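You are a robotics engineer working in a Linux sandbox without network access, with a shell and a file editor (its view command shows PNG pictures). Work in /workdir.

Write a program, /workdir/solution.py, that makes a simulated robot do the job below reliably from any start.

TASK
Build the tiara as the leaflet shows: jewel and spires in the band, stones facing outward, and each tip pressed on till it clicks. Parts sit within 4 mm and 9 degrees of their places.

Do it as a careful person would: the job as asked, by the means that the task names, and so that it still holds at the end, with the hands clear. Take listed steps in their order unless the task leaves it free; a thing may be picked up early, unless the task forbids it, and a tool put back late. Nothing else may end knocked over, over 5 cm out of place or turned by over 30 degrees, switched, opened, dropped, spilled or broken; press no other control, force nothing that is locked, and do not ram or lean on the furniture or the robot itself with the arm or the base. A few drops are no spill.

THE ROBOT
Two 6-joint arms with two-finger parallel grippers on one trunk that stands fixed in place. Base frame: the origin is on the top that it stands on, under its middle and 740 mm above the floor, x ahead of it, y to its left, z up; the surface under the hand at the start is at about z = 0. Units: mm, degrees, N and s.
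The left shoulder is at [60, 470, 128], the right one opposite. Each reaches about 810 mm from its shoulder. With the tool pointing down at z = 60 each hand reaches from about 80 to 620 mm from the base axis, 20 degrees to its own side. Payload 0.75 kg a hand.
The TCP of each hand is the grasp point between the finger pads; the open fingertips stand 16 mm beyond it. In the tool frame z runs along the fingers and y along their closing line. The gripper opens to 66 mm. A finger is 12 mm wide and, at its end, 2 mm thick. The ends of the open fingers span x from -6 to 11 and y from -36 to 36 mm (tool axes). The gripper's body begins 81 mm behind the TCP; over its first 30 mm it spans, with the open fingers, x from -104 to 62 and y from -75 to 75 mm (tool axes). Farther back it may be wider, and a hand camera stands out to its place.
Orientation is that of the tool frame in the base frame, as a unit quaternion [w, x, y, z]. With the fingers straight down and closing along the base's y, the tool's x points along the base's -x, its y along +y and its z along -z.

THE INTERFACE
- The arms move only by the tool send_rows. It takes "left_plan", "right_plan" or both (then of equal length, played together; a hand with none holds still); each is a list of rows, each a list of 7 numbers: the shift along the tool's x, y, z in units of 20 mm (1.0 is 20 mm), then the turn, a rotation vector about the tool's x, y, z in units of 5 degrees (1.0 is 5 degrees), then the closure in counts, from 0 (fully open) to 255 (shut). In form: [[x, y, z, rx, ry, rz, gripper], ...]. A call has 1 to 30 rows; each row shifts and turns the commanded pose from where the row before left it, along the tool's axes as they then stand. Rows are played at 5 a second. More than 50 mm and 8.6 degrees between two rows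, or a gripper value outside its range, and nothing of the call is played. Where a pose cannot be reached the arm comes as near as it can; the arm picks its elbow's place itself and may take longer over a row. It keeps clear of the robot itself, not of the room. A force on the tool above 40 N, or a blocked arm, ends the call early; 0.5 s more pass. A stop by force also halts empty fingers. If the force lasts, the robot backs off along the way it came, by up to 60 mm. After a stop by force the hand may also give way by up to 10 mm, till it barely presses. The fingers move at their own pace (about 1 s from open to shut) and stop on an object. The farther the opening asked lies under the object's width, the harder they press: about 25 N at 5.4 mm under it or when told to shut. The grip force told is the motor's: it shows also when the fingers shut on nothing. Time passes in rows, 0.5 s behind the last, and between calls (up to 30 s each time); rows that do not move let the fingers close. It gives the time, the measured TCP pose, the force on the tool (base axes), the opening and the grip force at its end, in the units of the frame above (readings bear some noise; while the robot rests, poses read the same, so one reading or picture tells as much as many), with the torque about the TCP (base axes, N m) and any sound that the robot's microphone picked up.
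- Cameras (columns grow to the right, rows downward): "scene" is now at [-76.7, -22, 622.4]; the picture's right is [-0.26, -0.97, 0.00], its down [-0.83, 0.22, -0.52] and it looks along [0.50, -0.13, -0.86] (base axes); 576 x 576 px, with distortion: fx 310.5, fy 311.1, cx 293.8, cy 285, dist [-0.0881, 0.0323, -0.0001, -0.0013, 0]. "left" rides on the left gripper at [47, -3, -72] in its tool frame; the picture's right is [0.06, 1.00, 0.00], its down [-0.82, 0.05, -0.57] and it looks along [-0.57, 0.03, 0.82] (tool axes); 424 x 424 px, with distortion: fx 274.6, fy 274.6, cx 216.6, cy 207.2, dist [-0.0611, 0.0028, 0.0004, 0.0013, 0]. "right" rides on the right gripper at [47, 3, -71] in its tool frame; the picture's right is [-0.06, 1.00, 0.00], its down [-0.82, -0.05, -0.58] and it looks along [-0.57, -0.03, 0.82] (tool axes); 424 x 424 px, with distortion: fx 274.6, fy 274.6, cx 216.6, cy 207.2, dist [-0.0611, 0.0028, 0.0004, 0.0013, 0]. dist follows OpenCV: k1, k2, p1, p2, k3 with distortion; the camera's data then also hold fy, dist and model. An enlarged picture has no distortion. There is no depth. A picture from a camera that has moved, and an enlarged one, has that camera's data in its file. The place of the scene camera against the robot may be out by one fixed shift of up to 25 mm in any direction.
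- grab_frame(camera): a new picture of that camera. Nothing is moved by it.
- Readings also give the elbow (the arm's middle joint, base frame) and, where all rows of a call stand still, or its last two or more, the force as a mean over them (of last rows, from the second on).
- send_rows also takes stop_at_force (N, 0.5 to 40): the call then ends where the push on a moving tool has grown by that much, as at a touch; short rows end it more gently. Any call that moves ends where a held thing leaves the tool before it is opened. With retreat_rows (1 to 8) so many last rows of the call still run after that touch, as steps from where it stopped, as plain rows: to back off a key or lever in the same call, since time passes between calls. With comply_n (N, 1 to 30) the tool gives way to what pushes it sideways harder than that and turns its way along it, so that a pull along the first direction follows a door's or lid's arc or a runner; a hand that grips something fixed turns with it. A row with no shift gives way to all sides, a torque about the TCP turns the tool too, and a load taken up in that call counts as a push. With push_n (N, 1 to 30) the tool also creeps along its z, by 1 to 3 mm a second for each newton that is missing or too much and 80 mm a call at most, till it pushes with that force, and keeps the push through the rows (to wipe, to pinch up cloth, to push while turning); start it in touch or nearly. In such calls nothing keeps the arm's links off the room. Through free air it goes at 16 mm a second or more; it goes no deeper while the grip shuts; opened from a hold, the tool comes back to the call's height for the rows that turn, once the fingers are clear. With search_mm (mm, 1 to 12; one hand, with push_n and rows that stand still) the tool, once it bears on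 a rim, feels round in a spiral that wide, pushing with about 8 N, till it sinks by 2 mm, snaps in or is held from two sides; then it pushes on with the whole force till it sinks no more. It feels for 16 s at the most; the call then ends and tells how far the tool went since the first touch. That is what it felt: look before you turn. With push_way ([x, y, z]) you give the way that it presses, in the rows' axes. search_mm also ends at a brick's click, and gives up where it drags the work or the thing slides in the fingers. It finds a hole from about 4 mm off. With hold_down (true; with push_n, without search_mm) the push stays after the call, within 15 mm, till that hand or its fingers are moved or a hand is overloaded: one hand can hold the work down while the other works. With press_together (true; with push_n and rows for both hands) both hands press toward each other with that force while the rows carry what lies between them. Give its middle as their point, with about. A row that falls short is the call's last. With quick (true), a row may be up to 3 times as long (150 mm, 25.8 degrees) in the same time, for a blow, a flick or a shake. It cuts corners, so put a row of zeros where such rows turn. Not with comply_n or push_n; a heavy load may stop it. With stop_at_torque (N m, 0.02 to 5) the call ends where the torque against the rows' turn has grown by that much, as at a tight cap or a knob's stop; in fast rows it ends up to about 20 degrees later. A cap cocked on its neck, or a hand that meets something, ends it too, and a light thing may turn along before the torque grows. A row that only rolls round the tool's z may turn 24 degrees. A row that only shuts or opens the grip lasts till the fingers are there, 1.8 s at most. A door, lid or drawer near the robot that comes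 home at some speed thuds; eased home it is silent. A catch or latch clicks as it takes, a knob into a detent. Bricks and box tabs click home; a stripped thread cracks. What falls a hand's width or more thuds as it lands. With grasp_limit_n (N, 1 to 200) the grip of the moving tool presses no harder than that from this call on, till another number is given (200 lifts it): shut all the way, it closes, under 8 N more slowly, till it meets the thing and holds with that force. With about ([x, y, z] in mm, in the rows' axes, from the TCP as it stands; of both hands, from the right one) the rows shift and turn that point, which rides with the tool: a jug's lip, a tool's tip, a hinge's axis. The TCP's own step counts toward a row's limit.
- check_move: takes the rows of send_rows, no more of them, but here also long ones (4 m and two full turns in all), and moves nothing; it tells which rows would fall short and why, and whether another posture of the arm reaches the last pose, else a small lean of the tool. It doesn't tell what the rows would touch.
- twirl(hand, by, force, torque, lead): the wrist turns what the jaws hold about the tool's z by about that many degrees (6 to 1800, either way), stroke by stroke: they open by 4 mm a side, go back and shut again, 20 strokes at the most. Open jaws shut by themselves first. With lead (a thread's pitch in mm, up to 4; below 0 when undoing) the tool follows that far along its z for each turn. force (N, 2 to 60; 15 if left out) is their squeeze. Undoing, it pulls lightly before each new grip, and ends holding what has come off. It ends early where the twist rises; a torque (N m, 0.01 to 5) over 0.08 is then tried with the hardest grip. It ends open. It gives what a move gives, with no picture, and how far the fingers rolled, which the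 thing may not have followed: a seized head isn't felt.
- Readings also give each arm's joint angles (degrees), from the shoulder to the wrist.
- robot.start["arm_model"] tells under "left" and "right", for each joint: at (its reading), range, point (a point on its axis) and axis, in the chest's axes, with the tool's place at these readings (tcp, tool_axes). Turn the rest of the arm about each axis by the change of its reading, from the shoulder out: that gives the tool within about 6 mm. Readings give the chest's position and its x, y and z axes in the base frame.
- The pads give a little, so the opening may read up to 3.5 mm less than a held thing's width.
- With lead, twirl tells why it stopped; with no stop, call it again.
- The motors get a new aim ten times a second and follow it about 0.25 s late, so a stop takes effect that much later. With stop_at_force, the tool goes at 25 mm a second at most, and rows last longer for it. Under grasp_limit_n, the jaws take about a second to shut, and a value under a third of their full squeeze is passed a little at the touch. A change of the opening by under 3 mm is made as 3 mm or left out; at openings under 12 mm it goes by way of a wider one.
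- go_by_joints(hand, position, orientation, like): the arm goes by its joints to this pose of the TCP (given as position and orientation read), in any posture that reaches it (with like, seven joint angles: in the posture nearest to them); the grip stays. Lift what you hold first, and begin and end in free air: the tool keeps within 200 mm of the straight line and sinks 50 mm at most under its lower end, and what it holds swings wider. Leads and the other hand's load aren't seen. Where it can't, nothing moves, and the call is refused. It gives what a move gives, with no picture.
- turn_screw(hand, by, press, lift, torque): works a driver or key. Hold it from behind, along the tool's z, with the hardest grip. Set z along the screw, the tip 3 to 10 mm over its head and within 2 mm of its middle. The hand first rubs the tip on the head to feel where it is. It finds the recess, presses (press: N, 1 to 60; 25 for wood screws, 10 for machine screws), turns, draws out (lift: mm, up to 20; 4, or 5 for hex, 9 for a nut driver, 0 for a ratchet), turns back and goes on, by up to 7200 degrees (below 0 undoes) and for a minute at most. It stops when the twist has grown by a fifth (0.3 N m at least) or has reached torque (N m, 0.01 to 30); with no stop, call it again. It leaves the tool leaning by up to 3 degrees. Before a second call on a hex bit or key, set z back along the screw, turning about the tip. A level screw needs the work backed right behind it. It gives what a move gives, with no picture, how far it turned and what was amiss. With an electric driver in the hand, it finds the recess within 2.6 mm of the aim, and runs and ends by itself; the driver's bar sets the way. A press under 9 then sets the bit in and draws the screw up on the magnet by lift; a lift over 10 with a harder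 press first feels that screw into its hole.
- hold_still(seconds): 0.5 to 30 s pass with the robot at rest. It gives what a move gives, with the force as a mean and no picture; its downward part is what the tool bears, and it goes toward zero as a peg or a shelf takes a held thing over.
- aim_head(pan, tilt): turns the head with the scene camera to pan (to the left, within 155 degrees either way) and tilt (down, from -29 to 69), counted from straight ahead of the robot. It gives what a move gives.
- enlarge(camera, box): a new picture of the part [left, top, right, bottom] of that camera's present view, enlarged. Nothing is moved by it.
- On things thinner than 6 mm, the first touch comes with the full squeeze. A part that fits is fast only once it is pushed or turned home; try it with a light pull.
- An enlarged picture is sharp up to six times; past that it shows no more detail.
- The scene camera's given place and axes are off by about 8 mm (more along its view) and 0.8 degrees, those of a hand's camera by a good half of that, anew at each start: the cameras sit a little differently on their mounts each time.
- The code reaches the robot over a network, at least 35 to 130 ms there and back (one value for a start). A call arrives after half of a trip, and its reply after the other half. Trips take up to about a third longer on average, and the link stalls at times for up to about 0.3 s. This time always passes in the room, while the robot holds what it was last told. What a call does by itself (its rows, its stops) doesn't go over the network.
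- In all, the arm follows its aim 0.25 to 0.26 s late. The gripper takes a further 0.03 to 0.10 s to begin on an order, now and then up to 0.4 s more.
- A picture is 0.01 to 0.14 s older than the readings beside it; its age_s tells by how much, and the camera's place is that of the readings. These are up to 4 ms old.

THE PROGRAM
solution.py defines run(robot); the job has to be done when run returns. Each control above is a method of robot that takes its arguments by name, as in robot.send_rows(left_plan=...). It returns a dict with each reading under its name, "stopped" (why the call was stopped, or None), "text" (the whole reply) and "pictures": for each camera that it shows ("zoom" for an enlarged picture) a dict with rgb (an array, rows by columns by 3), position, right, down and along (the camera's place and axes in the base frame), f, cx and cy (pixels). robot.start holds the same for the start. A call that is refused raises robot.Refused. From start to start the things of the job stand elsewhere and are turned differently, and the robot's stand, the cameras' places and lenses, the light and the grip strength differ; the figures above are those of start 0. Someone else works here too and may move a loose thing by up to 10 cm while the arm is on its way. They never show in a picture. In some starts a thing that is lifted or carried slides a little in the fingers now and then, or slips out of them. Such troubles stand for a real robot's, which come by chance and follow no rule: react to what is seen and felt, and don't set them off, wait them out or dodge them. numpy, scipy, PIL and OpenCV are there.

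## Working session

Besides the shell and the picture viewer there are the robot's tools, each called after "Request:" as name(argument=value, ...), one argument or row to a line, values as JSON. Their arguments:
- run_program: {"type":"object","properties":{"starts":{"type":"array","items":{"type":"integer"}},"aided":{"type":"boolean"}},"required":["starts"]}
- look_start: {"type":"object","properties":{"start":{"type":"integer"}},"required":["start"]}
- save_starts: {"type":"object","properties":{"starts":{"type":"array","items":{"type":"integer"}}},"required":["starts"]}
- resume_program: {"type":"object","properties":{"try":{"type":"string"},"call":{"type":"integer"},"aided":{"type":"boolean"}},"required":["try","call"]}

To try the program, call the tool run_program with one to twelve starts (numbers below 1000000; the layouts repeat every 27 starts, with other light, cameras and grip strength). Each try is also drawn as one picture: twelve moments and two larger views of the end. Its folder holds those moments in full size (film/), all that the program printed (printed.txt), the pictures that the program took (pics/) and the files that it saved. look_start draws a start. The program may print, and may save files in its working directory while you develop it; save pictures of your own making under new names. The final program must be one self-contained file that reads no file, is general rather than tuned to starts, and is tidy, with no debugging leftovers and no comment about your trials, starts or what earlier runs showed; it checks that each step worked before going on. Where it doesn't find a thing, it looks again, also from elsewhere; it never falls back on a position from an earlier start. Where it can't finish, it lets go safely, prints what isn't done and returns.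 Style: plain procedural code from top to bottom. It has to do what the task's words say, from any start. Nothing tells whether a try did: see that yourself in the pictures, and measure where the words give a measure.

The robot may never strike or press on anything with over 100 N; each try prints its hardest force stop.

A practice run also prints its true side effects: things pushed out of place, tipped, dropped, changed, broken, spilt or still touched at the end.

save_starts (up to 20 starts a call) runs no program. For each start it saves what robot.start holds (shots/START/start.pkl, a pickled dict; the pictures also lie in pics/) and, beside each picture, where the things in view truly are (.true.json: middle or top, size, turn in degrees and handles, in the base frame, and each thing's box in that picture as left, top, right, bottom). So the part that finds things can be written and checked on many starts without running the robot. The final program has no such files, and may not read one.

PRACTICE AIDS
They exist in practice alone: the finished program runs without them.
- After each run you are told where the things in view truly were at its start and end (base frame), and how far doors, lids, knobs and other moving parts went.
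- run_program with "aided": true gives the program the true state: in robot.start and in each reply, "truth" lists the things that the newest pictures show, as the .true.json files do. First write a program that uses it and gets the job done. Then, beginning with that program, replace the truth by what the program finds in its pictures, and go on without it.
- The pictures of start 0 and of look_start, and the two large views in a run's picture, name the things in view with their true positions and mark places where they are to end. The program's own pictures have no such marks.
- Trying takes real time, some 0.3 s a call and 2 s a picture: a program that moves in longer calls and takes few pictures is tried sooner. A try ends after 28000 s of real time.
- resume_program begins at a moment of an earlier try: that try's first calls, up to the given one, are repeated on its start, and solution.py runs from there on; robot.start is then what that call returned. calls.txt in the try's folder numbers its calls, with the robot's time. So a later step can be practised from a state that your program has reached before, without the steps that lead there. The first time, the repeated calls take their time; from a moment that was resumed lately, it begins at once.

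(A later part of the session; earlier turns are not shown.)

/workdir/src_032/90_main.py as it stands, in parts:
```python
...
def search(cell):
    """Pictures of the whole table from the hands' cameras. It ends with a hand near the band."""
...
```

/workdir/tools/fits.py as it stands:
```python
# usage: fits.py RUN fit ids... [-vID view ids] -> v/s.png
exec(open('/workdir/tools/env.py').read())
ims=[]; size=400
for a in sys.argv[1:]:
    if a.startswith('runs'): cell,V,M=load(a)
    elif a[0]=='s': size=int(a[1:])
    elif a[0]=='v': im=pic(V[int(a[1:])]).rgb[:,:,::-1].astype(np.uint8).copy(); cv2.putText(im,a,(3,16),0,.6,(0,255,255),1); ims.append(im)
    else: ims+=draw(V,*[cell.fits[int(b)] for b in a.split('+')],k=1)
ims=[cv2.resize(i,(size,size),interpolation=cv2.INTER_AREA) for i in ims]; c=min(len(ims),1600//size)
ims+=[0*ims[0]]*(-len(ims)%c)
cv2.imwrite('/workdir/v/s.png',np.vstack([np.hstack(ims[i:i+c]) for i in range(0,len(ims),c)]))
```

```bash
cd /workdir; cat src/55_find.py
```

```text
# ---------------------------------------------------------------- finding the loose parts

HEAD = 9.0
FAINT_LIKENESS = 0.3
CLEAR_LIKENESS = {'crystal tip': 0.56, 'pearl tip': 0.35}
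RING = np.array([heading(azimuth)[:2] for azimuth in range(0, 360, 20)])
RESTS = [(tilt, azimuth) for tilt, step in ((0, 360), (180, 360), (90, 30), (149, 60))
         for azimuth in range(0, 360, step)]


def scenery(cell):
    return cell.parts + cell.fixtures


def lowest(part, at=None):
    return carry(part.pose if at is None else at, part.shape.points)[:, 2].min()


def at_rest(cell, name, spot, tilt, azimuth):
    """A tip that rests with its head over the spot, tilted toward the azimuth."""
    tip = thing(name, pose(spot, Z * azimuth) @ pose(turn=Y * tilt) @ pose(-Z * HEAD))
    tip.pose = raised(tip.pose, ground(cell, spot) - lowest(tip))
    return tip


def table_spots(cell, middle, span, grain):
    """A grid of places round the middle at which the head of a loose tip could be."""
    steps, rows = np.arange(-span / 2, span / 2, grain), []
    for step in steps:
        row = middle + step * X + steps[:, None] * Y
        row[:, 2] = ground(cell, row) + 8
        rows.append(row[np.all([distance_to(wall, row) > -4 for wall in cell.walls], axis=0)])
    return np.vstack(rows)


def on_label(cell, points):
    """Whether the points are seen against the white label of a mat."""
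    labels = [mat @ pose((-96.5, half[1] - 51.5, 0)) for mat, half in zip(cell.mats, MAT_HALF_SIZES)]
    x, y, z = np.moveaxis(np.abs([carry(inverse(label), points) for label in labels]), -1, 0)
    return ((x < 10 + z / 2) & (y < 50)).any(0)


def tip_likeness(view, spots, known):
    """For each spot: how much this view shows a crystal there, and a pearl. Not a number where it can't tell."""
    likeness = np.full((len(spots), 2), np.nan, np.float32)
    pixels = project(view, spots)
    radii = 7.3 * view.f / np.linalg.norm(spots - view.pose[:3, 3], axis=1)[:, None]
    seen = np.flatnonzero(in_picture(view, pixels, radii * 1.2))
    seen = seen[~hidden(spots[seen] + 7 * rays(view, pixels[seen]), view.pose[:3, 3], view.screens + known, 1.0)]
    likeness[seen] = 0
    if len(seen):
        radius = np.median(radii[seen])
        shades = colours(view)
        inside = sample(cv2.GaussianBlur(shades, (0, 0), radius / 2.6), pixels[seen])
        likely, inside = seen[inside.sum(1) > 0.5], inside[inside.sum(1) > 0.5]
        middles, spokes = pixels[likely, None], radii[likely, None] * RING
        rim, outside = (sample(shades, middles + share * spokes).mean(1) for share in (0.8, 1.5))
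        edges = edge_peaks(view, (middles + spokes).reshape(-1, 2), np.tile(RING, (len(likely), 1)),
                           int(radius * 0.16) + 1)[0]
        roundness = edges.max(1).reshape(-1, len(RING)).mean(1)
        pink = np.maximum(inside[:, 0], rim[:, 0] * (rim[:, 0] > 0.3) * inside.sum(1))
        light = sample(view.rgb[..., 1], middles + np.hstack([0.3 * spokes, 0.62 * spokes]))
        smoothness = (light > 0.62 * np.sort(light)[:, -10, None]).mean(1)
        likeness[likely, 0] = pink - outside[:, 0]
        likeness[likely, 1] = (inside[:, 1] - 2 * pink) * roundness * smoothness * (1 - 0.3 * outside[:, 1])
    return likeness


def spot_tips(views, spots, known):
    """The tips that these views show beside the known things, the clearest first, as (likeness, name, spot)."""
    by_view, found = np.array([tip_likeness(view, spots, known) for view in views]), []
    likely = (by_view >= FAINT_LIKENESS).any((0, 2))
    by_view, spots = by_view[:, likely], spots[likely]
    while True:
        likeness = np.nansum(by_view, 0) / np.maximum(np.isfinite(by_view).sum(0), 1)
        if likeness.max(initial=0) < FAINT_LIKENESS:
            return found
        best, kind = np.unravel_index(likeness.argmax(), likeness.shape)
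        found.append((likeness.max(), TIPS[kind], spots[best]))
        by_view[:, np.linalg.norm(spots[:, :2] - spots[best, :2], axis=1) < 12.5] = 0
        for view, shown in zip(views, by_view):
            sight = unit(spots[best] - view.pose[:3, 3])
            shown[np.linalg.norm(np.cross(spots - spots[best], sight), axis=1) < 9] *= 0


def fit_resting_tip(cell, views, name, spot, known):
    """Tries the ways in which a tip can rest at the spot, and leans the best ones further. Gives the very best."""
    trials = []
    for tilt, azimuth in RESTS:
        tip = at_rest(cell, name, spot, tilt, azimuth)
        spread = freedom(np.eye(4), (1.3, 1.3, 0.5), (1, 1, 14 * (0 < tilt < 180)), tip.pose[:3, 2] * HEAD)
        tip.score = fit(views, tip, known, spread, 0.25)
        trials.append(tip)
    for level in sorted(trials, key=lambda tip: -tip.support)[:3]:
        tip = thing(name, level.pose)
        tip.score = fit(views, tip, known, freedom(tip.pose, (1, 1, 1), (12, 12, 0), tip.pose[:3, 2] * HEAD), 0.25)
        tip.support = min(tip.support * 0.8, tip.support - 15)
        trials.append(tip)
    trials.sort(key=lambda tip: -tip.support)  #DBG
    if hasattr(trials[0], 'last_fit'): DBG.fits.append(trials[0].last_fit)  #DBG
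    note('rests', len(DBG.fits) - 1, name, [(int(np.arccos(np.clip(t.pose[2, 2], -1, 1)) / RAD), int(azimuth_of(t.pose[:3, 2])), int(t.support), round(float(t.score), 2)) for t in trials[:5]])  #DBG
    return max(trials, key=lambda tip: tip.support)


def refit(cell, views, part, spread, slack, least):
    """Fits the part anew, and with it all that sits on it, unless the fit is poorer than least. Tells which."""
    trial = thing(part.name, part.pose)
    part.score = fit(views, trial, [each for each in scenery(cell) if each is not part], spread, slack)
    if part.score >= least:
        put(cell, part, trial.pose)
    return part.score >= least


def likely_places(cell, views, known, height, grain, kernels, count):
    """The spots and azimuths at which the table, seen from above, looks most like a piece of jewellery.

    There is a kernel for each of some even azimuths: the cells that the piece covers, and cells beside it.
    """
    shade, seen = 0, 0
    for view in views:
        colour, points = top_view(view, colours(view).sum(2), height, (0, 600), (-640, 280), grain)
        inside = in_picture(view, project(view, points), 1)
        inside[inside] = ~hidden(points[inside], view.pose[:3, 3], known + view.screens, 1.5)
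        shade, seen = shade + colour * inside, seen + inside
    for wall in cell.walls:
        seen[distance_to(wall, points) < 10] = 0
    seen[on_label(cell, points)] = 0
    shade = np.where(seen > 0, shade / np.maximum(seen, 1), 0.15).astype(np.float32)
    scores = np.array([cv2.filter2D(shade, -1, covered / covered.sum() - beside / beside.sum())
                       for covered, beside in kernels])
    places = []
    for _ in range(count):
        turn, *where = np.unravel_index(scores.argmax(), scores.shape)
        spot = points[tuple(where)]
        places.append((spot * [1, 1, 0], 360 * turn / len(kernels)))
        note('likely %.2f' % scores.max(), *places[-1])  #DBG
        scores[:, np.linalg.norm(points - spot, axis=2) < 16] = -1
    return places


def find_band(cell, views):
    """Looks for the band where it was, else all over the table by its pale ring. Tells whether it was found."""
    band, best = cell.band, (0.28, None)
    if not band.missing:
        spread = freedom(band.pose, (2, 2, 0.3), (0.2, 0.2, 2))
        if refit(cell, look_from_all(cell, band.pose[:3, 3] + 15 * Z, 230), band, spread, 0.3, 0.27):
            best = (band.score + 0.02, band.pose)
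    if best[0] < 0.36:
        x, y = np.mgrid[-33:34, -33:34] * 3.0
        off_ring, kernels = np.abs(np.hypot(x, y) - 73.5), []
        for azimuth in range(0, 360, 10):
            angle = np.abs(wrap(np.arctan2(y, x) / RAD - azimuth))
            kernels.append(((off_ring < np.where(angle < 93, 5, 3)) & (angle < 146),
                            (off_ring > 11) & (off_ring < 18) | (off_ring < 5) & (angle > 152)))
        (middle, turn), before = likely_places(cell, views, [], 18, 3, kernels, 1)[0], band.pose
        views = look_from_all(cell, middle + 15 * Z, 230)
        for azimuth in turn + np.linspace(0, 360, 33, endpoint=False):
            feet = ground(cell, carry(pose(middle, Z * azimuth), band.shape.cloud))
            put(cell, band, pose(middle + Z * feet.max() * (1 if feet.mean() > 6 else 0.8), Z * azimuth))
            tilt = 0.3 if np.ptp(feet) == 0 else 3
            for share in (1, 0.3):
                refit(cell, views, band, freedom(band.pose, (3, 3, tilt / 2), (tilt, tilt, 4)) * share, 0.3, 0)
            best = max(best, (band.score, band.pose), key=lambda trial: trial[0])
        put(cell, band, before if best[1] is None else best[1])
    band.missing = best[1] is None
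    return not band.missing


def flat_parts(cell):
    return [part for part in cell.parts if part.name in FLATS]


def free_holders(cell):
    return [each for each in cell.fixtures if each.name == 'holder'
            and not any(part.host is each and not part.missing for part in cell.parts)]


def look_at_part(cell, part):
    return look_from_all(cell, carry(part.pose, part.shape.middle), max(HEIGHTS[part.name] + 20, 64))


def leeway(part, shift, rise=0.2):
    """The ways in which a part that stands in a slot or on a pin may be off."""
    return freedom(part.pose, (shift, shift, rise), (1.5, 1.5, 1.5), part.pose[:3, 2] * 7)


def turn_to_stones(cell, views, part):
    """Turns the noted pose of a spire round if the pictures show its stones on the other face."""
    vote = 0
    for view in views:
        eye = view.pose[:3, 3]
        squareness = unit(eye - carry(part.pose, part.shape.middle)) @ part.pose[:3, 0]
        heights = np.linspace(18, HEIGHTS[part.name] - 10, 16)[:, None]
        points = carry(part.pose, heights * Z + 3 * np.sign(squareness) * X)
        pixels = project(view, points)
        seen = in_picture(view, pixels) & ~hidden(points, eye, others_than(cell, part) + view.screens, 1)
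        if abs(squareness) > 0.3:
            vote += squareness * (sample(colours(view)[..., 0], pixels) - 0.22) @ seen
    note('stones %.1f' % vote)  #DBG
    if vote < 0:
        part.pose = part.pose @ pose(turn=Z * 180)


def find_standing(cell, parts, seats):
    """Looks for these flat parts at these seats, each given as (host, pose), and notes those that it finds."""
    scores, trials = np.zeros((len(parts), len(seats))), {}
    known = others_than(cell, *parts)
    for k, (_, at) in enumerate(seats):
        views = look_from_all(cell, carry(at, Z * 42), 115)
        for name in {part.name for part in parts}:
            trial = trials[name, k] = thing(name, at)
            trial.views = views
            scores[[part.name == name for part in parts], k] = fit(views, trial, known, leeway(trial, 1.3), 0.25)
    for index, k in zip(*linear_sum_assignment(-scores)):
        note('STANDING', parts[index].name, k, '%.2f' % scores[index, k], np.sort(scores[:, k])[-4:])  #DBG
        if scores[index, k] > 0.33:
            part, trial = parts[index], trials[parts[index].name, k]
            put(cell, part, trial.pose)
            part.host, part.socket, part.missing = seats[k][0], None, False
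            turn_to_stones(cell, trial.views, part)


def lying(cell, name, spot, azimuth, roll):
    """A flat part that lies with its middle over the spot and its top toward the azimuth; at no roll, stones down."""
    part = thing(name, pose(spot, Z * azimuth) @ pose(turn=Y * 90) @ pose(-Z * HEIGHTS[name] / 2, Z * roll))
    support = min(2.5 * ground(cell, cloud_of([part])).mean(), MAT_TOP)
    part.pose = raised(part.pose, support - lowest(part))
    return part


def lying_leeway(part, shift):
    return freedom(frame(0 * Z, Z, part.pose[:3, 2]), (shift * 0.7, shift, shift), np.array([1.5, 2.5, 4]) * shift,
                   part.pose[:3, 2] * HEIGHTS[part.name] / 2)


def best_lying(views, name, poses, known):
    """Fits a flat part that lies, beginning from each of these poses. Gives the best fit."""
    trials = [thing(name, at) for at in poses]
    for trial in trials:
        for shift in (3, 1):
            trial.score, trial.views = fit(views, trial, known, lying_leeway(trial, shift), 0.3), views
    return max(trials, key=lambda trial: trial.score)


def find_lying(cell, views, part):
    """Looks all over the table for a flat part that has fallen, and notes where it lies."""
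    x, y = np.mgrid[-28:29, -28:29] * 2.0
    known, kernels, trials = others_than(cell, part), [], []
    for azimuth in range(0, 360, 8):
        cells = carry(pose(Z * HEIGHTS[part.name] / 2, X * azimuth), np.dstack([0 * x, y, x]))
        distance = np.min([distance_to(solid, cells) for solid in part.shape.solids], axis=0)
        kernels.append((distance < 0, (distance > 3) & (distance < 8)))
    for spot, azimuth in likely_places(cell, views, known, 7, 2, kernels, min(4 + cell.setbacks, 9)):
        close = look_from_all(cell, spot + 7 * Z, HEIGHTS[part.name] + 45)
        close += [view for view in views if view.arm and in_picture(view, project(view, spot), 60)][-2:]
        poses = [lying(cell, part.name, spot, azimuth + turn, roll).pose
                 for turn in (0, 180) for roll in (0, 90, 180, 270)]
        if part.name == 'front jewel':      # its head looks the same after each eighth of a turn
            head = best_lying(close, part.name, poses, known).pose @ pose(Z * STONE)
            poses = [head @ pose(turn=X * turn) @ pose(-Z * STONE) for turn in range(0, 360, 45)]
        trials.append(best_lying(close, part.name, poses, known))
    best = max(trials, key=lambda trial: trial.score)
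    if best.score > 0.38:
        put(cell, part, best.pose)
        part.host, part.socket, part.missing = None, None, False
        turn_to_stones(cell, best.views, part)
        note('LYING', part.name, '%.2f' % best.score, carry(part.pose, part.shape.middle), part.pose[:3, 2], part.pose[2, 0])  #DBG


def find_flat_parts(cell, views):
    """Checks that the jewel and the spires stand where they were noted, and looks for those that don't."""
    for part in flat_parts(cell):
        part.missing = part.host is None or \
            not refit(cell, look_at_part(cell, part), part, leeway(part, 1.3, 0.6), 0.3, 0.27)
    missing = [part for part in flat_parts(cell) if part.missing]
    if missing:
        find_standing(cell, missing, [(each, each.pose @ pose(Z * HOLDER_SEAT)) for each in free_holders(cell)])
    for name, socket in INSERTIONS:
        parts = [part for part in missing if part.missing and part.name == name and part.socket in (None, socket)]
        if parts and not built_in(cell, name, socket):
            find_standing(cell, parts[:1], [(cell.band, seat_in(cell, socket))])
    for part in missing:
        if part.missing:
            find_lying(cell, views, part)
    for part in flat_parts(cell):
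        if part.host is cell.band and not part.missing:
            part.socket = next((socket for name, socket in INSERTIONS
                                if name == part.name and is_near(part.pose, seat_in(cell, socket), 3.5, 8)), None)


def head_of(tip):
    return carry(tip.pose, Z * HEAD)


def loose_tips(cell):
    return [part for part in cell.parts if part.name in TIPS and part.host is None]


def lack_of(cell, name):
    """How many tips of this kind have not been found."""
    return sum(wanted == name for wanted, _ in PRESSINGS) - sum(part.name == name for part in cell.parts)


def find_perched_tip(cell, name, spire):
    """Looks whether a tip of this kind sits on the spire's pin, though it is not known to be home."""
    tip = thing(name, raised(seat_on(spire), 3))
    views = look_at_part(cell, tip)
    seen = spot_tips(views, head_of(tip) + np.arange(-3, 4)[:, None] * Z, others_than(cell, spire))
    if seen and seen[0][1] == name and fit(views, tip, scenery(cell), leeway(tip, 1.2, 2), 0.3) > 0.33:
        tip.host = spire
        cell.parts.append(tip)
        note('PERCHED', name, tip.pose[:3, 3] - seat_on(spire)[:3, 3])  #DBG


def find_tips(cell, views):
    """Looks all over the table for as many tips of each kind as are still to go on."""
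    cell.parts = [part for part in cell.parts if part.name not in TIPS or part.socket is not None]
    for name, socket in steps_left(cell)[:1]:
        if name in TIPS:
            find_perched_tip(cell, name, built_in(cell, SPIRES[abs(socket)], socket))
    known, spots, found = scenery(cell), table_spots(cell, np.array([290, -190, 0]), 900, 1.5), []
    for group in [[view for view in views if not view.arm]] + [[view] for view in views if view.arm]:
        for likeness, name, spot in spot_tips(group, spots, known):
            if lack_of(cell, name):
                near = [view for view in views if in_picture(view, project(view, spot), 20)]
                near.sort(key=lambda view: np.linalg.norm(view.pose[:3, 3] - spot))
                tip = fit_resting_tip(cell, near[:2] + near[2:][-1:], name, spot, known)
                merit = likeness * (0.6 + tip.score) * (0.8 if on_label(cell, spot) else 1)
                note('tip %.2f %.2f' % (likeness, merit), name, spot)  #DBG
                if merit > CLEAR_LIKENESS[name] - 0.02 * cell.setbacks:
                    found.append((merit * 0.75 ** sum(np.linalg.norm(spot - dud) < 9 for dud in cell.duds), tip))
    for _, tip in sorted(found, key=lambda each: -each[0]):
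        apart = all(np.linalg.norm(head_of(tip) - head_of(each)) > 11 for each in loose_tips(cell))
        if apart and lack_of(cell, tip.name):
            cell.parts.append(tip)


def find_tip_again(cell, tip):
    """Takes a close look at a tip and at its neighbours. Tells whether it is still about where it was.

    Earlier close looks count too, since one alone may not tell which way the tip points.
    """
    views = look_from_all(cell, head_of(tip), 80)
    close_up = min(views, key=lambda view: np.linalg.norm(view.pose[:3, 3] - head_of(tip)))
    views, tip.close_ups = views + tip.close_ups, tip.close_ups + [close_up]
    tips = loose_tips(cell)
    known, spots, here = others_than(cell, *tips), table_spots(cell, head_of(tip), 56, 1.0), False
    spots = spots[tip_likeness(close_up, spots, known).max(1) > 0.2]
    spotted = spot_tips(views, spots, known)
    spotted += [each for each in spot_tips([close_up], spots, known)
                if all(np.linalg.norm(each[2] - spot) > 12.5 for _, _, spot in spotted)]
    for _, name, spot in spotted:
        same = min(tips, key=lambda each: np.linalg.norm(head_of(each) - spot) + 99 * (each.name != name), default=None)
        note('again %.2f' % _, name, spot, same and head_of(same))  #DBG
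        if same and same.name == name and np.linalg.norm(head_of(same) - spot) < 24:
            seen = fit_resting_tip(cell, views, name, spot, others_than(cell, same))
            if seen.score > 0.25:
                same.pose, here = seen.pose, here or same is tip
                tips = [each for each in tips if each is not same]
        elif all(np.linalg.norm(head_of(each) - spot) > 12.5 for each in loose_tips(cell)):
            newcomer = fit_resting_tip(cell, views, name, spot, scenery(cell))
            if newcomer.score > 0.42:
                note('NEWCOMER', name, spot)  #DBG
                cell.parts.append(newcomer)
    if not here:
        cell.duds.append(head_of(tip))
    return here


def find_again(cell, part, point):
    """Takes a close look at a part, round this point. Tells whether it is still about where it was."""
    if part is cell.band:
        spread = freedom(part.pose, (1, 1, 0.4), (0.4, 0.4, 0.8))
        return refit(cell, look_from_all(cell, point, 110), part, spread, 0.3, 0.3)
    if part.name in TIPS and part.host is None:
        return find_tip_again(cell, part)
    views = look_at_part(cell, part)
    if part.host is None:
        here = all(refit(cell, views, part, lying_leeway(part, shift), 0.25, 0.33) for shift in (1.8, 0.7))
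        turn_to_stones(cell, views, part)
        return here
    if not any(refit(cell, views, part, leeway(part, shift), 0.25, least) for shift, least in ((2, 0.42), (4.5, 0.33))):
        return False
    if part.host.name == 'holder':
        seen = part.pose
        cell.state[3 * SPIRE_MAT:][:2] += 0.7 * (carry(seen, Z * 7) - part.host.pose[:3, 3])[:2]
        use_state(cell, cell.state)
        lay_out_mats(cell)
        part.pose = seen
    return True
```

```bash
cd /workdir; cat src/65_plan.py
```

```text
# ---------------------------------------------------------------- choosing grasps
# A grasp is the tool's pose in the part's frame, with the opening on the way in, a merit of its own,
# how much deeper the fingers may sink if the table lets them, and the limit of their squeeze in newtons.
# Ease tells how well a pose of the tool suits fine work: it runs up to EASY, and below zero it won't do.

EASY = 5.0
BAND_ROOM = 112.0
FULL_SQUEEZE = 200
PAD = np.array([3.55, 0, 12.7])
SPINS = [pose(turn=Z * angle) for angle in range(0, 360, 15)]


def grasp_at(point, azimuth, lean, opening, merit, touch=PAD, sink=0.0, squeeze=FULL_SQUEEZE):
    return Record(tool=tool_pose(point, azimuth, lean) @ pose(-touch), opening=opening, merit=merit, sink=sink,
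                  squeeze=squeeze)


def edge_grasps(part):
    """Light grasps by the edges for a flat part that lies: the fingers' lower corners go down beside it.

    Slanting fingers hold only where it is widest; elsewhere they would wedge it out.
    """
    up, blade = np.sign(part.pose[2, 0]), HEIGHTS[part.name] - PIN - 13.8
    slanting, square = (35, 45, 55, 62, 75, 90, 110, 130), (75, 90, 105)
    stations = [(STONE, 24.8, 0, slanting)] if part.name == 'front jewel' else \
        [(13.8 + 0.39 * blade, 21, 0, slanting), (13.8 + 0.7 * blade, 16, -2.5, square)]
    return [grasp_at((up * (5 * abs(np.cos(slant * RAD)) - 1), 0, z - 3.5 * np.sin(2 * slant * RAD)),
                     90 - 90 * up * side, side * slant, width + room, merit + room / 8 + min(slant, 180 - slant) / 40,
                     FINGER_END, 2.0, 7)
            for z, width, merit, slants in stations + [(6, 9.2, -1.5, square)] for side in (1, -1) for room in (10, 6)
            for slant in slants]


def grasps_for(part):
    if part.name == 'band':
        walls = [(22 * k, 72, 5, -abs(abs(k) - 2) / 8) for k in (-4, -3, -2, -1, 1, 2, 3, 4)] + \
            [(azimuth, 73.5, 3.5, -2) for azimuth in (-111, 111)]
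        return [grasp_at(radius * heading(azimuth) + z * Z, azimuth + side, lean, opening,
                         merit + opening / 20 - abs(lean) / 30, FINGER_END)
                for azimuth, radius, z, merit in walls for side in (90, -90) for lean in (0, 20, -20, 35, -35)
                for opening in (26, 17)]
    if part.name in TIPS:
        return [grasp_at(Z * HEAD, azimuth, sign * lean, opening, sign * 0.3 + opening / 6 - abs(lean - 20) / 60)
                for azimuth, sign in ((0, 1), (180, -1)) for opening in (24, 19)
                for lean in (0, 15, 25, 35, 45, 52, 60, 75, 90, 105, 120, 135, 150)]
    if abs(part.pose[2, 0]) > 0.5:
        return edge_grasps(part)
    stations = [((2.5, 0, 27), 22, 0)] if part.name == 'front jewel' else \
        [(Z * (HEIGHTS[part.name] - depth), 16, merit) for depth, merit in ((23, 1), (16, 0))]
    leans = (-35, -20, 0, 15, 25, 35, 45, 55) if part.host else (-90, -55, -45, 0, 20, 35, 45, 52, 60, 75, 90, 110)
    return [grasp_at(point, side, lean, opening, merit - abs(lean - 20) / 25)
            for point, opening, merit in stations for side in (90, -90) for lean in leans]


def tight_grasps():
    """Grasps for a tip that is hemmed in: by the very ends of the fingers, off its middle, or by its two ends."""
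    across = [grasp_at((0, aside, HEAD + along), azimuth, sign * lean, 20,
                       0.6 * depth - abs(along) / 6 - abs(aside) / 4, FINGER_END - Z * depth)
              for azimuth, sign in ((0, 1), (180, -1)) for lean in (0, 30, 60, 75, 90, 105, 120, 150)
              for depth in (0.3, 1.6) for aside in (0, -2, 2) for along in (0, -4.5, 4.5)]
    ends = [Record(tool=pose(Z * (8.3 + aside), X * side) @ pose(Z * depth - FINGER_END),
                   opening=opening, merit=0.6 * depth - 1.5 + opening / 20, sink=0.0, squeeze=FULL_SQUEEZE)
            for side in (90, -90) for depth in (1.2, 2.8) for opening in (28, 22) for aside in (0, -1, 1)]
    return across + ends


def alike_poses(part, at):
    """The poses in which the part looks as it does in this one."""
    if part.name not in TIPS:
        return [at]
    level = frame(at[:3, 3], Z + X / 100, at[:3, 2]) if abs(at[2, 2]) < 0.98 else frame(at[:3, 3], X, at[:3, 2])
    return [level @ spin for spin in SPINS]


def reach_ease(arm, target):
    """The ease of the joints at this pose of the tool and a little above it."""
    if target[2, 2] > -0.45 or abs(target[2, 1]) > 0.52:
        return -1.0
    ease = EASY - 6 * max(abs(target[2, 1]) - 0.05, 0) - 5 * max(target[2, 2] + 0.9, 0)
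    for rise in (0, 30):
        q = nominal_joints(arm, raised(target, rise))
        if q is None:
            return -1.0
        ease = min(ease, (joint_room(q) - 2) / 3, (q[2] - 22) / 10, (q[4] - 12) / 7)
    return ease


def best_pose(cell, arm, places, grasp, cloud, least):
    """Of these poses of the part, the one where the grasp is easiest, as (ease, pose), if that is over least."""
    best = (least, None)
    for ease, k in sorted(((reach_ease(arm, at @ grasp.tool), k) for k, at in enumerate(places)), reverse=True):
        if ease <= best[0] + 0.2 * (best[1] is not None):
            break
        q = joints_for(arm, places[k] @ grasp.tool)
        if q is not None:
            body = limbs(arm, q, grasp.opening)
            ease = min(ease, 2 * clearance(cell, body[:2], cloud, 2) + 1.5)
            if ease > best[0]:
                ease = min(ease, (clearance(cell, body[2:], cloud, 16) - 4) / 2)
            if ease > best[0]:
                above = joints_for(arm, raised(places[k] @ grasp.tool, 36), q)
                ease = -1 if above is None else min(ease, (wall_room(cell, arm, above) - 6) / 2)
            if ease > best[0]:
                best = (ease, places[k])
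    return best


def plan_move(cell, part, goals, least=0.3, grasps=None):
    """The best way for an arm to take the part to one of the goals, or None. After setbacks it varies its choice."""
    best = None
    starts = alike_poses(part, part.pose)
    goals = [at for goal in goals for at in alike_poses(part, goal)]
    cloud = cloud_of(others_than(cell, part))
    around = np.vstack([cloud, cloud_of(with_guests(cell, part)[1:])])
    grasps = grasps or grasps_for(part)
    for arm in cell.arms[::-1]:
        whims = np.random.default_rng([cell.setbacks, len(arm.name)]).normal(size=len(grasps))
        merits = [grasp.merit for grasp in grasps] + whims * 0.6 * np.clip(cell.setbacks - 1, 0, 2)
        for k in np.argsort(-merits):
            need = max(least, best.worth - merits[k] + 0.05) if best else least
            if need >= EASY:
                break
            at_start, start = best_pose(cell, arm, starts, grasps[k], around, need)
            at_goal, goal = (0, None) if start is None else best_pose(cell, arm, goals, grasps[k], cloud, need)
            if goal is not None:
                ease = min(at_start, at_goal)
                best = Record(part=part, arm=arm, grasp=grasps[k], start=start, goal=goal, ease=ease,
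                              worth=ease + merits[k])
    return best


def loose(cell, name):
    return [part for part in cell.parts if part.name == name and part.socket is None and not part.missing]


def built_in(cell, name, socket):
    return next((part for part in cell.parts if part.name == name and part.socket == socket and not part.missing), None)


def seat_in(cell, socket):
    return cell.band.pose @ SOCKETS[socket] @ pose(Z * SEAT)


def seat_on(spire):
    return spire.pose @ pose(Z * (HEIGHTS[spire.name] - PIN))


def worth(plan):
    return plan.worth if plan else -9.0


def plan_insertion(cell, name, socket):
    """Plans for the part that suits this socket best, with an eye to its twin and the opposite socket."""
    parts = loose(cell, name)
    plans = [plan_move(cell, part, [seat_in(cell, socket)]) for part in parts]
    if len(parts) == 2 and all(plans):
        twins = [worth(plan_move(cell, part, [seat_in(cell, -socket)])) for part in parts[::-1]]
        return plans[np.argmax(np.minimum([plan.worth for plan in plans], twins))]
    return max(plans, key=worth, default=None)


def ease_of_building(cell, at):
    """How easily the jewel and the spires that are still loose could be put in, with the band at this pose."""
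    copies = {id(part): Record(**vars(part)) for part in cell.parts
              if part.name not in TIPS or part.host is not None}
    for part in copies.values():
        part.host = copies.get(id(part.host), part.host)
    trial = Record(**vars(cell) | {'parts': list(copies.values()), 'band': copies[id(cell.band)]})
    put(trial, trial.band, at)
    eases = [EASY]
    for name, socket in INSERTIONS:
        if not built_in(trial, name, socket):
            plan = plan_insertion(trial, name, socket)
            eases.append(plan.ease if plan else -1)
            if plan:
                plan.part.pose, plan.part.socket = plan.goal, socket
    return min(eases) + np.mean(eases) / 2


def free_spots(cell, part, middle, span, count=3):
    """A few level places near the middle where the part can be put down with room around it."""
    radius = HEIGHTS[part.name] / 2 + 8
    spots = table_spots(cell, middle, span, 10)
    rims = np.array([spots + radius * heading(azimuth) for azimuth in range(0, 360, 45)])
    spots = spots[(np.ptp(ground(cell, rims), axis=0) == 0)
                  & np.all([distance_to(wall, rims).min(0) > 15 for wall in cell.walls], axis=0)
                  & (np.linalg.norm(spots - cell.site[:3, 3], axis=1) > BAND_ROOM + radius)]
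    room = cKDTree(cloud_of(others_than(cell, part))[:, :2]).query(spots[:, :2])[0]
    merits = np.minimum(room, radius + 16) - 0.08 * np.linalg.norm(spots - middle, axis=1) - 99 * (room < radius)
    chosen = []
    for spot in spots[np.argsort(-merits)]:
        if len(chosen) < count and all(np.linalg.norm(spot - other) > 2 * radius for other in chosen):
            chosen.append(spot)
    return chosen


def plan_standing_up(cell, part):
    """Plans to put a flat part that lies into a free holder."""
    seats = [holder.pose @ pose(Z * HOLDER_SEAT, Z * turn) for holder in free_holders(cell) for turn in (0, 180)]
    return plan_move(cell, part, seats, 0.3 if part.laid_out else 1.2)


def plan_laying_flat(cell, part):
    """Plans to put a flat part down so that it can be stood up from there."""
    now, handy = part.pose, []
    roll = 90 * round(np.arctan2(now[2, 1], -now[2, 0]) / RAD / 90)
    rests = [lying(cell, part.name, spot, azimuth, roll).pose
             for spot in free_spots(cell, part, cell.mats[SPIRE_MAT][:3, 3] * [0.8, 1, 0] - 60 * Y, 620)
             for azimuth in range(0, 360, 40)]
    for part.pose in rests:
        plan = plan_standing_up(cell, part)
        if plan and plan.ease > 1.8:
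            handy.append(part.pose)
    part.pose = now
    return plan_move(cell, part, handy, 1.0) or plan_move(cell, part, handy + rests, 0.05)


def plan_laying_out(cell, tip):
    """Plans to put a tip down where it is easy to take, if possible so that it can go on a spire from there."""
    spots = free_spots(cell, tip, cell.right.links[0][:3, 3] * [1, 1, 0] + 275 * heading(20), 340, 8)
    tilt = np.arccos(np.clip(tip.pose[2, 2], -1, 1)) / RAD
    cloud, slanted = cloud_of(others_than(cell, tip)), grasp_at(Z * HEAD, 0, 52, 24, 0)
    if tilt < 45:
        handy = [at_rest(cell, tip.name, spot, 0, 0).pose for spot in spots[:4]]
    else:
        flat = [at_rest(cell, tip.name, spot, 90, azimuth).pose for spot in spots for azimuth in range(0, 360, 30)]
        handy = [at for at in flat if best_pose(cell, cell.right, alike_poses(tip, at), slanted, cloud, 3)[0] > 3][:14]
    spots = [spot for spot in spots if np.linalg.norm(spot - head_of(tip)) > 30][:1] + \
        free_spots(cell, tip, 230 * X, 300, 1)
    anyhow = [at_rest(cell, tip.name, spot, tilt, azimuth).pose for spot in spots for azimuth in range(0, 360, 60)]
    return (plan_move(cell, tip, handy, 1.5) or plan_move(cell, tip, anyhow[:6], 1.5)
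            or plan_move(cell, tip, handy[:2] + anyhow, 0.05, grasps_for(tip) + tight_grasps()))


def plan_clearing(cell, part):
    """Plans to take a loose part to a handy place, or else a tip that hems it in."""
    middle = carry(part.pose, part.shape.middle)
    plan = (plan_laying_out if part.name in TIPS else plan_laying_flat)(cell, part)
    for tip in sorted(loose_tips(cell), key=lambda tip: np.linalg.norm(head_of(tip) - middle)):
        if plan is None and tip is not part and np.linalg.norm(head_of(tip) - middle) < HEIGHTS[part.name] / 2 + 25:
            plan = plan_laying_out(cell, tip)
    return plan


def best_tip(cell, tips, spire):
    """Of these tips, the one that is easiest to put on the spire, or failing that, to lay out."""
    plans = [plan_move(cell, tip, [seat_on(spire)]) for tip in tips]
    if not any(plans) and len(tips) > 1:
        plans = [plan_laying_out(cell, tip) for tip in tips]
    return tips[np.argmax([worth(plan) for plan in plans])]
```

```bash
cd /workdir; cat > t47.py <<'E'
import glob,re,sys,collections
import numpy as np
res=collections.defaultdict(lambda:[0,0])
for f in sorted(glob.glob('runs/0[23][0-9]_*/notes.txt')):
    if int(f[5:8])<25: continue
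    L=open(f).read().split('\n'); last=None; i=0
    for i,l in enumerate(L):
        m=re.search(r'fit \d+ (.*) views \[(.*?)\] n \[(.*?)\] score',l)
        if m: last=(m.group(1),[int(x) for x in m.group(3).split(',')])
        if ' line up ' in l and i+1<len(L) and (' entered ' in L[i+1] or ' press ' in L[i+1]):
            kind='tip' if 'tip' in last[0] else 'flat'
            j=i+1
            while j<len(L) and re.search(r'\] (entered|down|press|TEXT|lean|upright)',L[j]): j+=1
            nxt=' '.join(L[j:j+4])
            ok=('SITS True' in nxt) or (kind=='flat' and 'band views' not in L[j] and 'holder views' not in L[j] and 'SITS False' not in nxt)
            n=sorted(last[1])[::-1]+[0]
            key=(kind, sum(x>(25 if kind=='tip' else 60) for x in n))
            res[key][0]+=1; res[key][1]+=not ok
            if kind=='flat' and not ok: print(f[5:-10],i,last)
for k in sorted(res): print(k,res[k])
E
python t47.py; cat src/50_room.py | sed -n 60,135p
```

```text
025_start45 238 ('front jewel', [230, 226, 227])
025_start45 251 ('front jewel', [230, 225, 235])
025_start45 270 ('front jewel', [231, 234, 237])
025_start45 283 ('front jewel', [233, 224, 239])
025_start45 459 ('short spire', [235, 215, 96])
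025_start45 472 ('short spire', [235, 208, 90])
025_start45 491 ('short spire', [239, 194, 79])
025_start46 169 ('front jewel', [252, 214, 218])
025_start46 216 ('tallest spire', [212, 357, 0])
025_start47 172 ('front jewel', [233, 219, 257])
025_start50 182 ('front jewel', [237, 229, 247])
025_start50 201 ('front jewel', [237, 224, 248])
025_start50 214 ('front jewel', [235, 224, 248])
025_start50 248 ('tallest spire', [386, 319, 423])
025_start50 428 ('short spire', [216, 218, 2])
025_start50 441 ('short spire', [223, 306, 0])
025_start50 487 ('shortest spire', [191, 273, 262])
025_start50 512 ('shortest spire', [192, 271, 263])
025_start52 305 ('medium spire', [216, 232, 0])
025_start52 318 ('medium spire', [227, 153, 0])
025_start55 241 ('tall spire', [180, 79, 101])
025_start57 176 ('front jewel', [228, 232, 231])
025_start57 350 ('short spire', [190, 271, 266])
025_start57 418 ('shortest spire', [176, 276, 163])
026_start54 180 ('front jewel', [235, 228, 228])
026_start58 271 ('medium spire', [315, 221, 316])
026_start59 298 ('medium spire', [316, 154, 305])
026_start59 355 ('short spire', [228, 209, 225])
026_start64 210 ('tallest spire', [199, 328, 0])
026_start64 229 ('tallest spire', [206, 339, 0])
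026_start64 254 ('tallest spire', [212, 336, 0])
026_start64 292 ('tall spire', [370, 280, 387])
026_start64 405 ('short spire', [226, 208, 215])
026_start71 168 ('front jewel', [233, 222, 235])
026_start71 244 ('tallest spire', [383, 200, 413])
026_start75 194 ('front jewel', [249, 217, 207])
026_start75 2313 ('tall spire', [214, 293, 58])
026_start75 2596 ('tall spire', [190, 271, 0])
026_start75 2617 ('tall spire', [206, 189, 0])
026_start75 2642 ('tall spire', [211, 275, 0])
026_start75 2655 ('tall spire', [209, 191, 0])
026_start76 172 ('front jewel', [257, 217, 195])
026_start76 214 ('tallest spire', [277, 331, 0])
026_start83 185 ('front jewel', [252, 233, 221])
031_start110 325 ('medium spire', [315, 220, 310])
031_start110 338 ('medium spire', [314, 219, 304])
031_start63 336 ('medium spire', [153, 311, 268])
031_start63 380 ('short spire', [212, 218, 190])
031_start68 341 ('medium spire', [279, 104, 307])
031_start98 225 ('front jewel', [238, 219, 242])
031_start98 244 ('front jewel', [240, 225, 245])
031_start98 321 ('tall spire', [295, 102, 47])
032_start102 136 ('tallest spire', [389, 0])
032_start102 152 ('tallest spire', [389, 0])
032_start102 168 ('tallest spire', [385, 0])
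('flat', 1) [8, 3]
('flat', 2) [58, 15]
('flat', 3) [324, 37]
('tip', 2) [87, 12]
('tip', 3) [224, 19]
    for guest in cell.parts:
        if guest.host is part:
            put(cell, guest, at @ inverse(part.pose) @ guest.pose)
    part.pose = at


def ground(cell, points):
    """The height of the mat or the table under the points."""
    below = np.asarray(points) * [1, 1, 0] - 10 * Z
    return MAT_TOP * np.any([distance_to(mat, below) < 0 for mat in cell.floors[1:]], axis=0)


def limbs(arm, q=None, opening=None):
    """The arm's moving parts, as things."""
    frames = chain(arm.bent_links, arm.q if q is None else q)
    q = arm.q if q is None else q
    jaws = [frames[-1] @ np.diag([1, side, 1, 1]) @ pose(Y * (arm.opening if opening is None else opening) / 2)
            for side in (1, -1)]
    return [thing('finger', jaw, form) for form in (FINGER_TIP, FINGER_ROOT) for jaw in jaws] + [
        thing('hand', frames[-1], HAND), thing('forearm', frames[2] @ pose(turn=Y * q[2]), FOREARM),
        thing('upper arm', frames[1] @ pose(turn=Y * q[1]), UPPER_ARM)]


def cloud_of(things):
    return np.vstack([np.zeros((0, 3))] + [carry(each.pose, each.shape.cloud) for each in things])


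def with_guests(cell, part):
    return [part] + [each for guest in cell.parts if guest.host is part for each in with_guests(cell, guest)]


def others_than(cell, *parts):
    """All that stands about, but for these parts and what sits on them."""
    but = [id(each) for part in parts if part for each in with_guests(cell, part)]
    return [each for each in cell.fixtures + cell.parts if id(each) not in but]


def other_arm(cell, arm):
    return cell.left if arm is cell.right else cell.right


def obstacles(cell, arm):
    """Points on all that stands about, and on the other arm."""
    return cloud_of(others_than(cell, arm.load) + limbs(other_arm(cell, arm)))


def distance_from(things, cloud, limit=25.0):
    """How near the points come to the things, up to the limit."""
    for each in things:
        local = carry(inverse(each.pose), cloud)
        local = local[(np.abs(local - each.shape.middle) < each.shape.half + max(limit, 0)).all(1)]
        if len(local):
            limit = min(limit, *(distance_to(solid, local).min() for solid in each.shape.solids))
    return limit


def clearance(cell, moving, cloud, limit=25.0):
    """How near the moving things come to the points or to the room, up to the limit."""
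    points = cloud_of(moving)
    for solid in cell.floors + cell.walls:
        limit = min(limit, distance_to(solid, points).min())
    return distance_from(moving, cloud, limit) if limit > 0 else limit


def wall_room(cell, arm, q):
    """How near the hand and the arm's links come to the fixed things."""
    points = cloud_of(limbs(arm, q)[4:])
    return min([distance_to(wall, points).min() for wall in cell.walls], default=np.inf)


def joint_room(q):
    """How many degrees the joints are from their limits, from a stretched elbow and from a straight wrist."""
    return min(q[1] + 95, 68 - q[1], (q[2] - 24) * 1.5, 168 - q[2], 170 - abs(q[3]), q[4] - 16, 122 - q[4],
               171 - abs(q[5]))
```

```bash
cd /workdir; export OMP_NUM_THREADS=1; awk 'NR>=205 && NR<=312' runs/032_start102/notes.txt | grep -E "likely|tallest|stones" | awk '{print}' | cut -c1-170 | grep -E "likely|score 0\.(3[3-9]|[4-9])|LYING|PLAN|stones"; sed -n 308,312p runs/032_start102/notes.txt | cut -c1-170;  sed -n 659,662p runs/032_start102/notes.txt | cut -c1-170; sed -n 1138,1145p runs/032_start102/notes.txt | cut -c1-170
```

```text
[433 v157] fit 145 tallest spire views [154, 155, 156] n [317, 195, 366] score 0.40 moved [-0.63  0.02 -3.58 11.77 -3.59  0.15] slack 0.41
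[433 v157] fit 146 tallest spire views [154, 155, 156] n [319, 197, 361] score 0.40 moved [ 0.02  0.07  0.2   0.1  -0.23  0.13] slack 0.35
[433 v157] fit 149 tallest spire views [154, 155, 156] n [317, 195, 366] score 0.40 moved [-0.63  0.02 -3.58 11.77 -3.59  0.15] slack 0.41
[433 v157] fit 150 tallest spire views [154, 155, 156] n [320, 197, 361] score 0.40 moved [ 0.03  0.07  0.2   0.09 -0.24  0.13] slack 0.35
[445 v169] stones -5.5
[445 v169] LYING tallest spire 0.40 [ 191.48 -161.84    3.66] [-1.    0.   -0.07] 0.9764153485173492
[445 v169] PLAN tallest spire right ease 0.4 opening 27 lean [49, 45] [ 234.99 -161.91    6.56] [ 219.74 -175.74   12.53]
[452 v172] fit 230 tallest spire views [169, 170, 171] n [326, 279, 4] score 0.41 moved [-2.12  4.7  -3.16 10.54  2.04  2.72] slack 0.06
[452 v172] fit 231 tallest spire views [169, 170, 171] n [332, 276, 4] score 0.40 moved [-1.1   0.11  0.05 -0.1  -0.09 -0.03] slack 0.01
[452 v172] stones 4.9
[445 v169] PLAN tallest spire right ease 0.4 opening 27 lean [49, 45] [ 234.99 -161.91    6.56] [ 219.74 -175.74   12.53]
[452 v172] fit 230 tallest spire views [169, 170, 171] n [326, 279, 4] score 0.41 moved [-2.12  4.7  -3.16 10.54  2.04  2.72] slack 0.06
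[452 v172] fit 231 tallest spire views [169, 170, 171] n [332, 276, 4] score 0.40 moved [-1.1   0.11  0.05 -0.1  -0.09 -0.03] slack 0.01
[452 v172] stones 4.9
[452 v172] TROUBLE a tallest spire lies where it cannot be gripped
[638 v316] PLAN tallest spire right ease 3.4 opening 31 lean [47, 55] [ 229.44 -158.18   18.32] [ 219.6  -175.28   12.71]
[644 v319] fit 500 tallest spire views [316, 317, 318] n [435, 263, 57] score 0.32 moved [-1.11  1.53  5.34 -5.87 -4.36 -0.94] slack 0.12
[644 v319] stones 5.5
[644 v319] TROUBLE the tallest spire is not where it was
[1128 v599] PLAN tallest spire right ease 2.8 opening 31 lean [40, 62] [ 227.73 -162.19   17.64] [ 219.79 -174.63   12.66]
[1135 v602] fit 835 tallest spire views [599, 600, 601] n [371, 438, 0] score 0.36 moved [-1.54  0.74  0.43  0.24  0.22  0.57] slack 0.62
[1135 v602] fit 836 tallest spire views [599, 600, 601] n [370, 299, 0] score 0.36 moved [-0.13  0.17  0.85  5.47  0.86  1.04] slack 0.16
[1135 v602] stones 7.9
[1139 v602] home_in 2 [-0.21  0.16  0.18]
[1140 v602] at grasp err [ 0.16 -0.1   0.24  0.07 -0.05  0.09] F [0.1 0.6 2.8] w 31.0 0.0 q [ 91.  14. 124. -46.  57. -60.]
[1141 v602] shut err [ 0.14 -0.49 -0.17  0.04 -0.01  0.12] F [-0.5 -0.7  5. ] w 20.2 8.0 q [ 91.  14. 124. -46.  57. -60.]
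[1150 v605] fit 837 band views [602, 603, 604] n [303, 237, 320] score 0.45 moved [ 0.03 -0.01  0.02 -0.02  0.01  0.26] slack 0.41
```

```bash
cd /workdir; export OMP_NUM_THREADS=1; python tools/fits.py runs/032_start102 s530 146 231 836 >/dev/null
```

```text
(no output)
```

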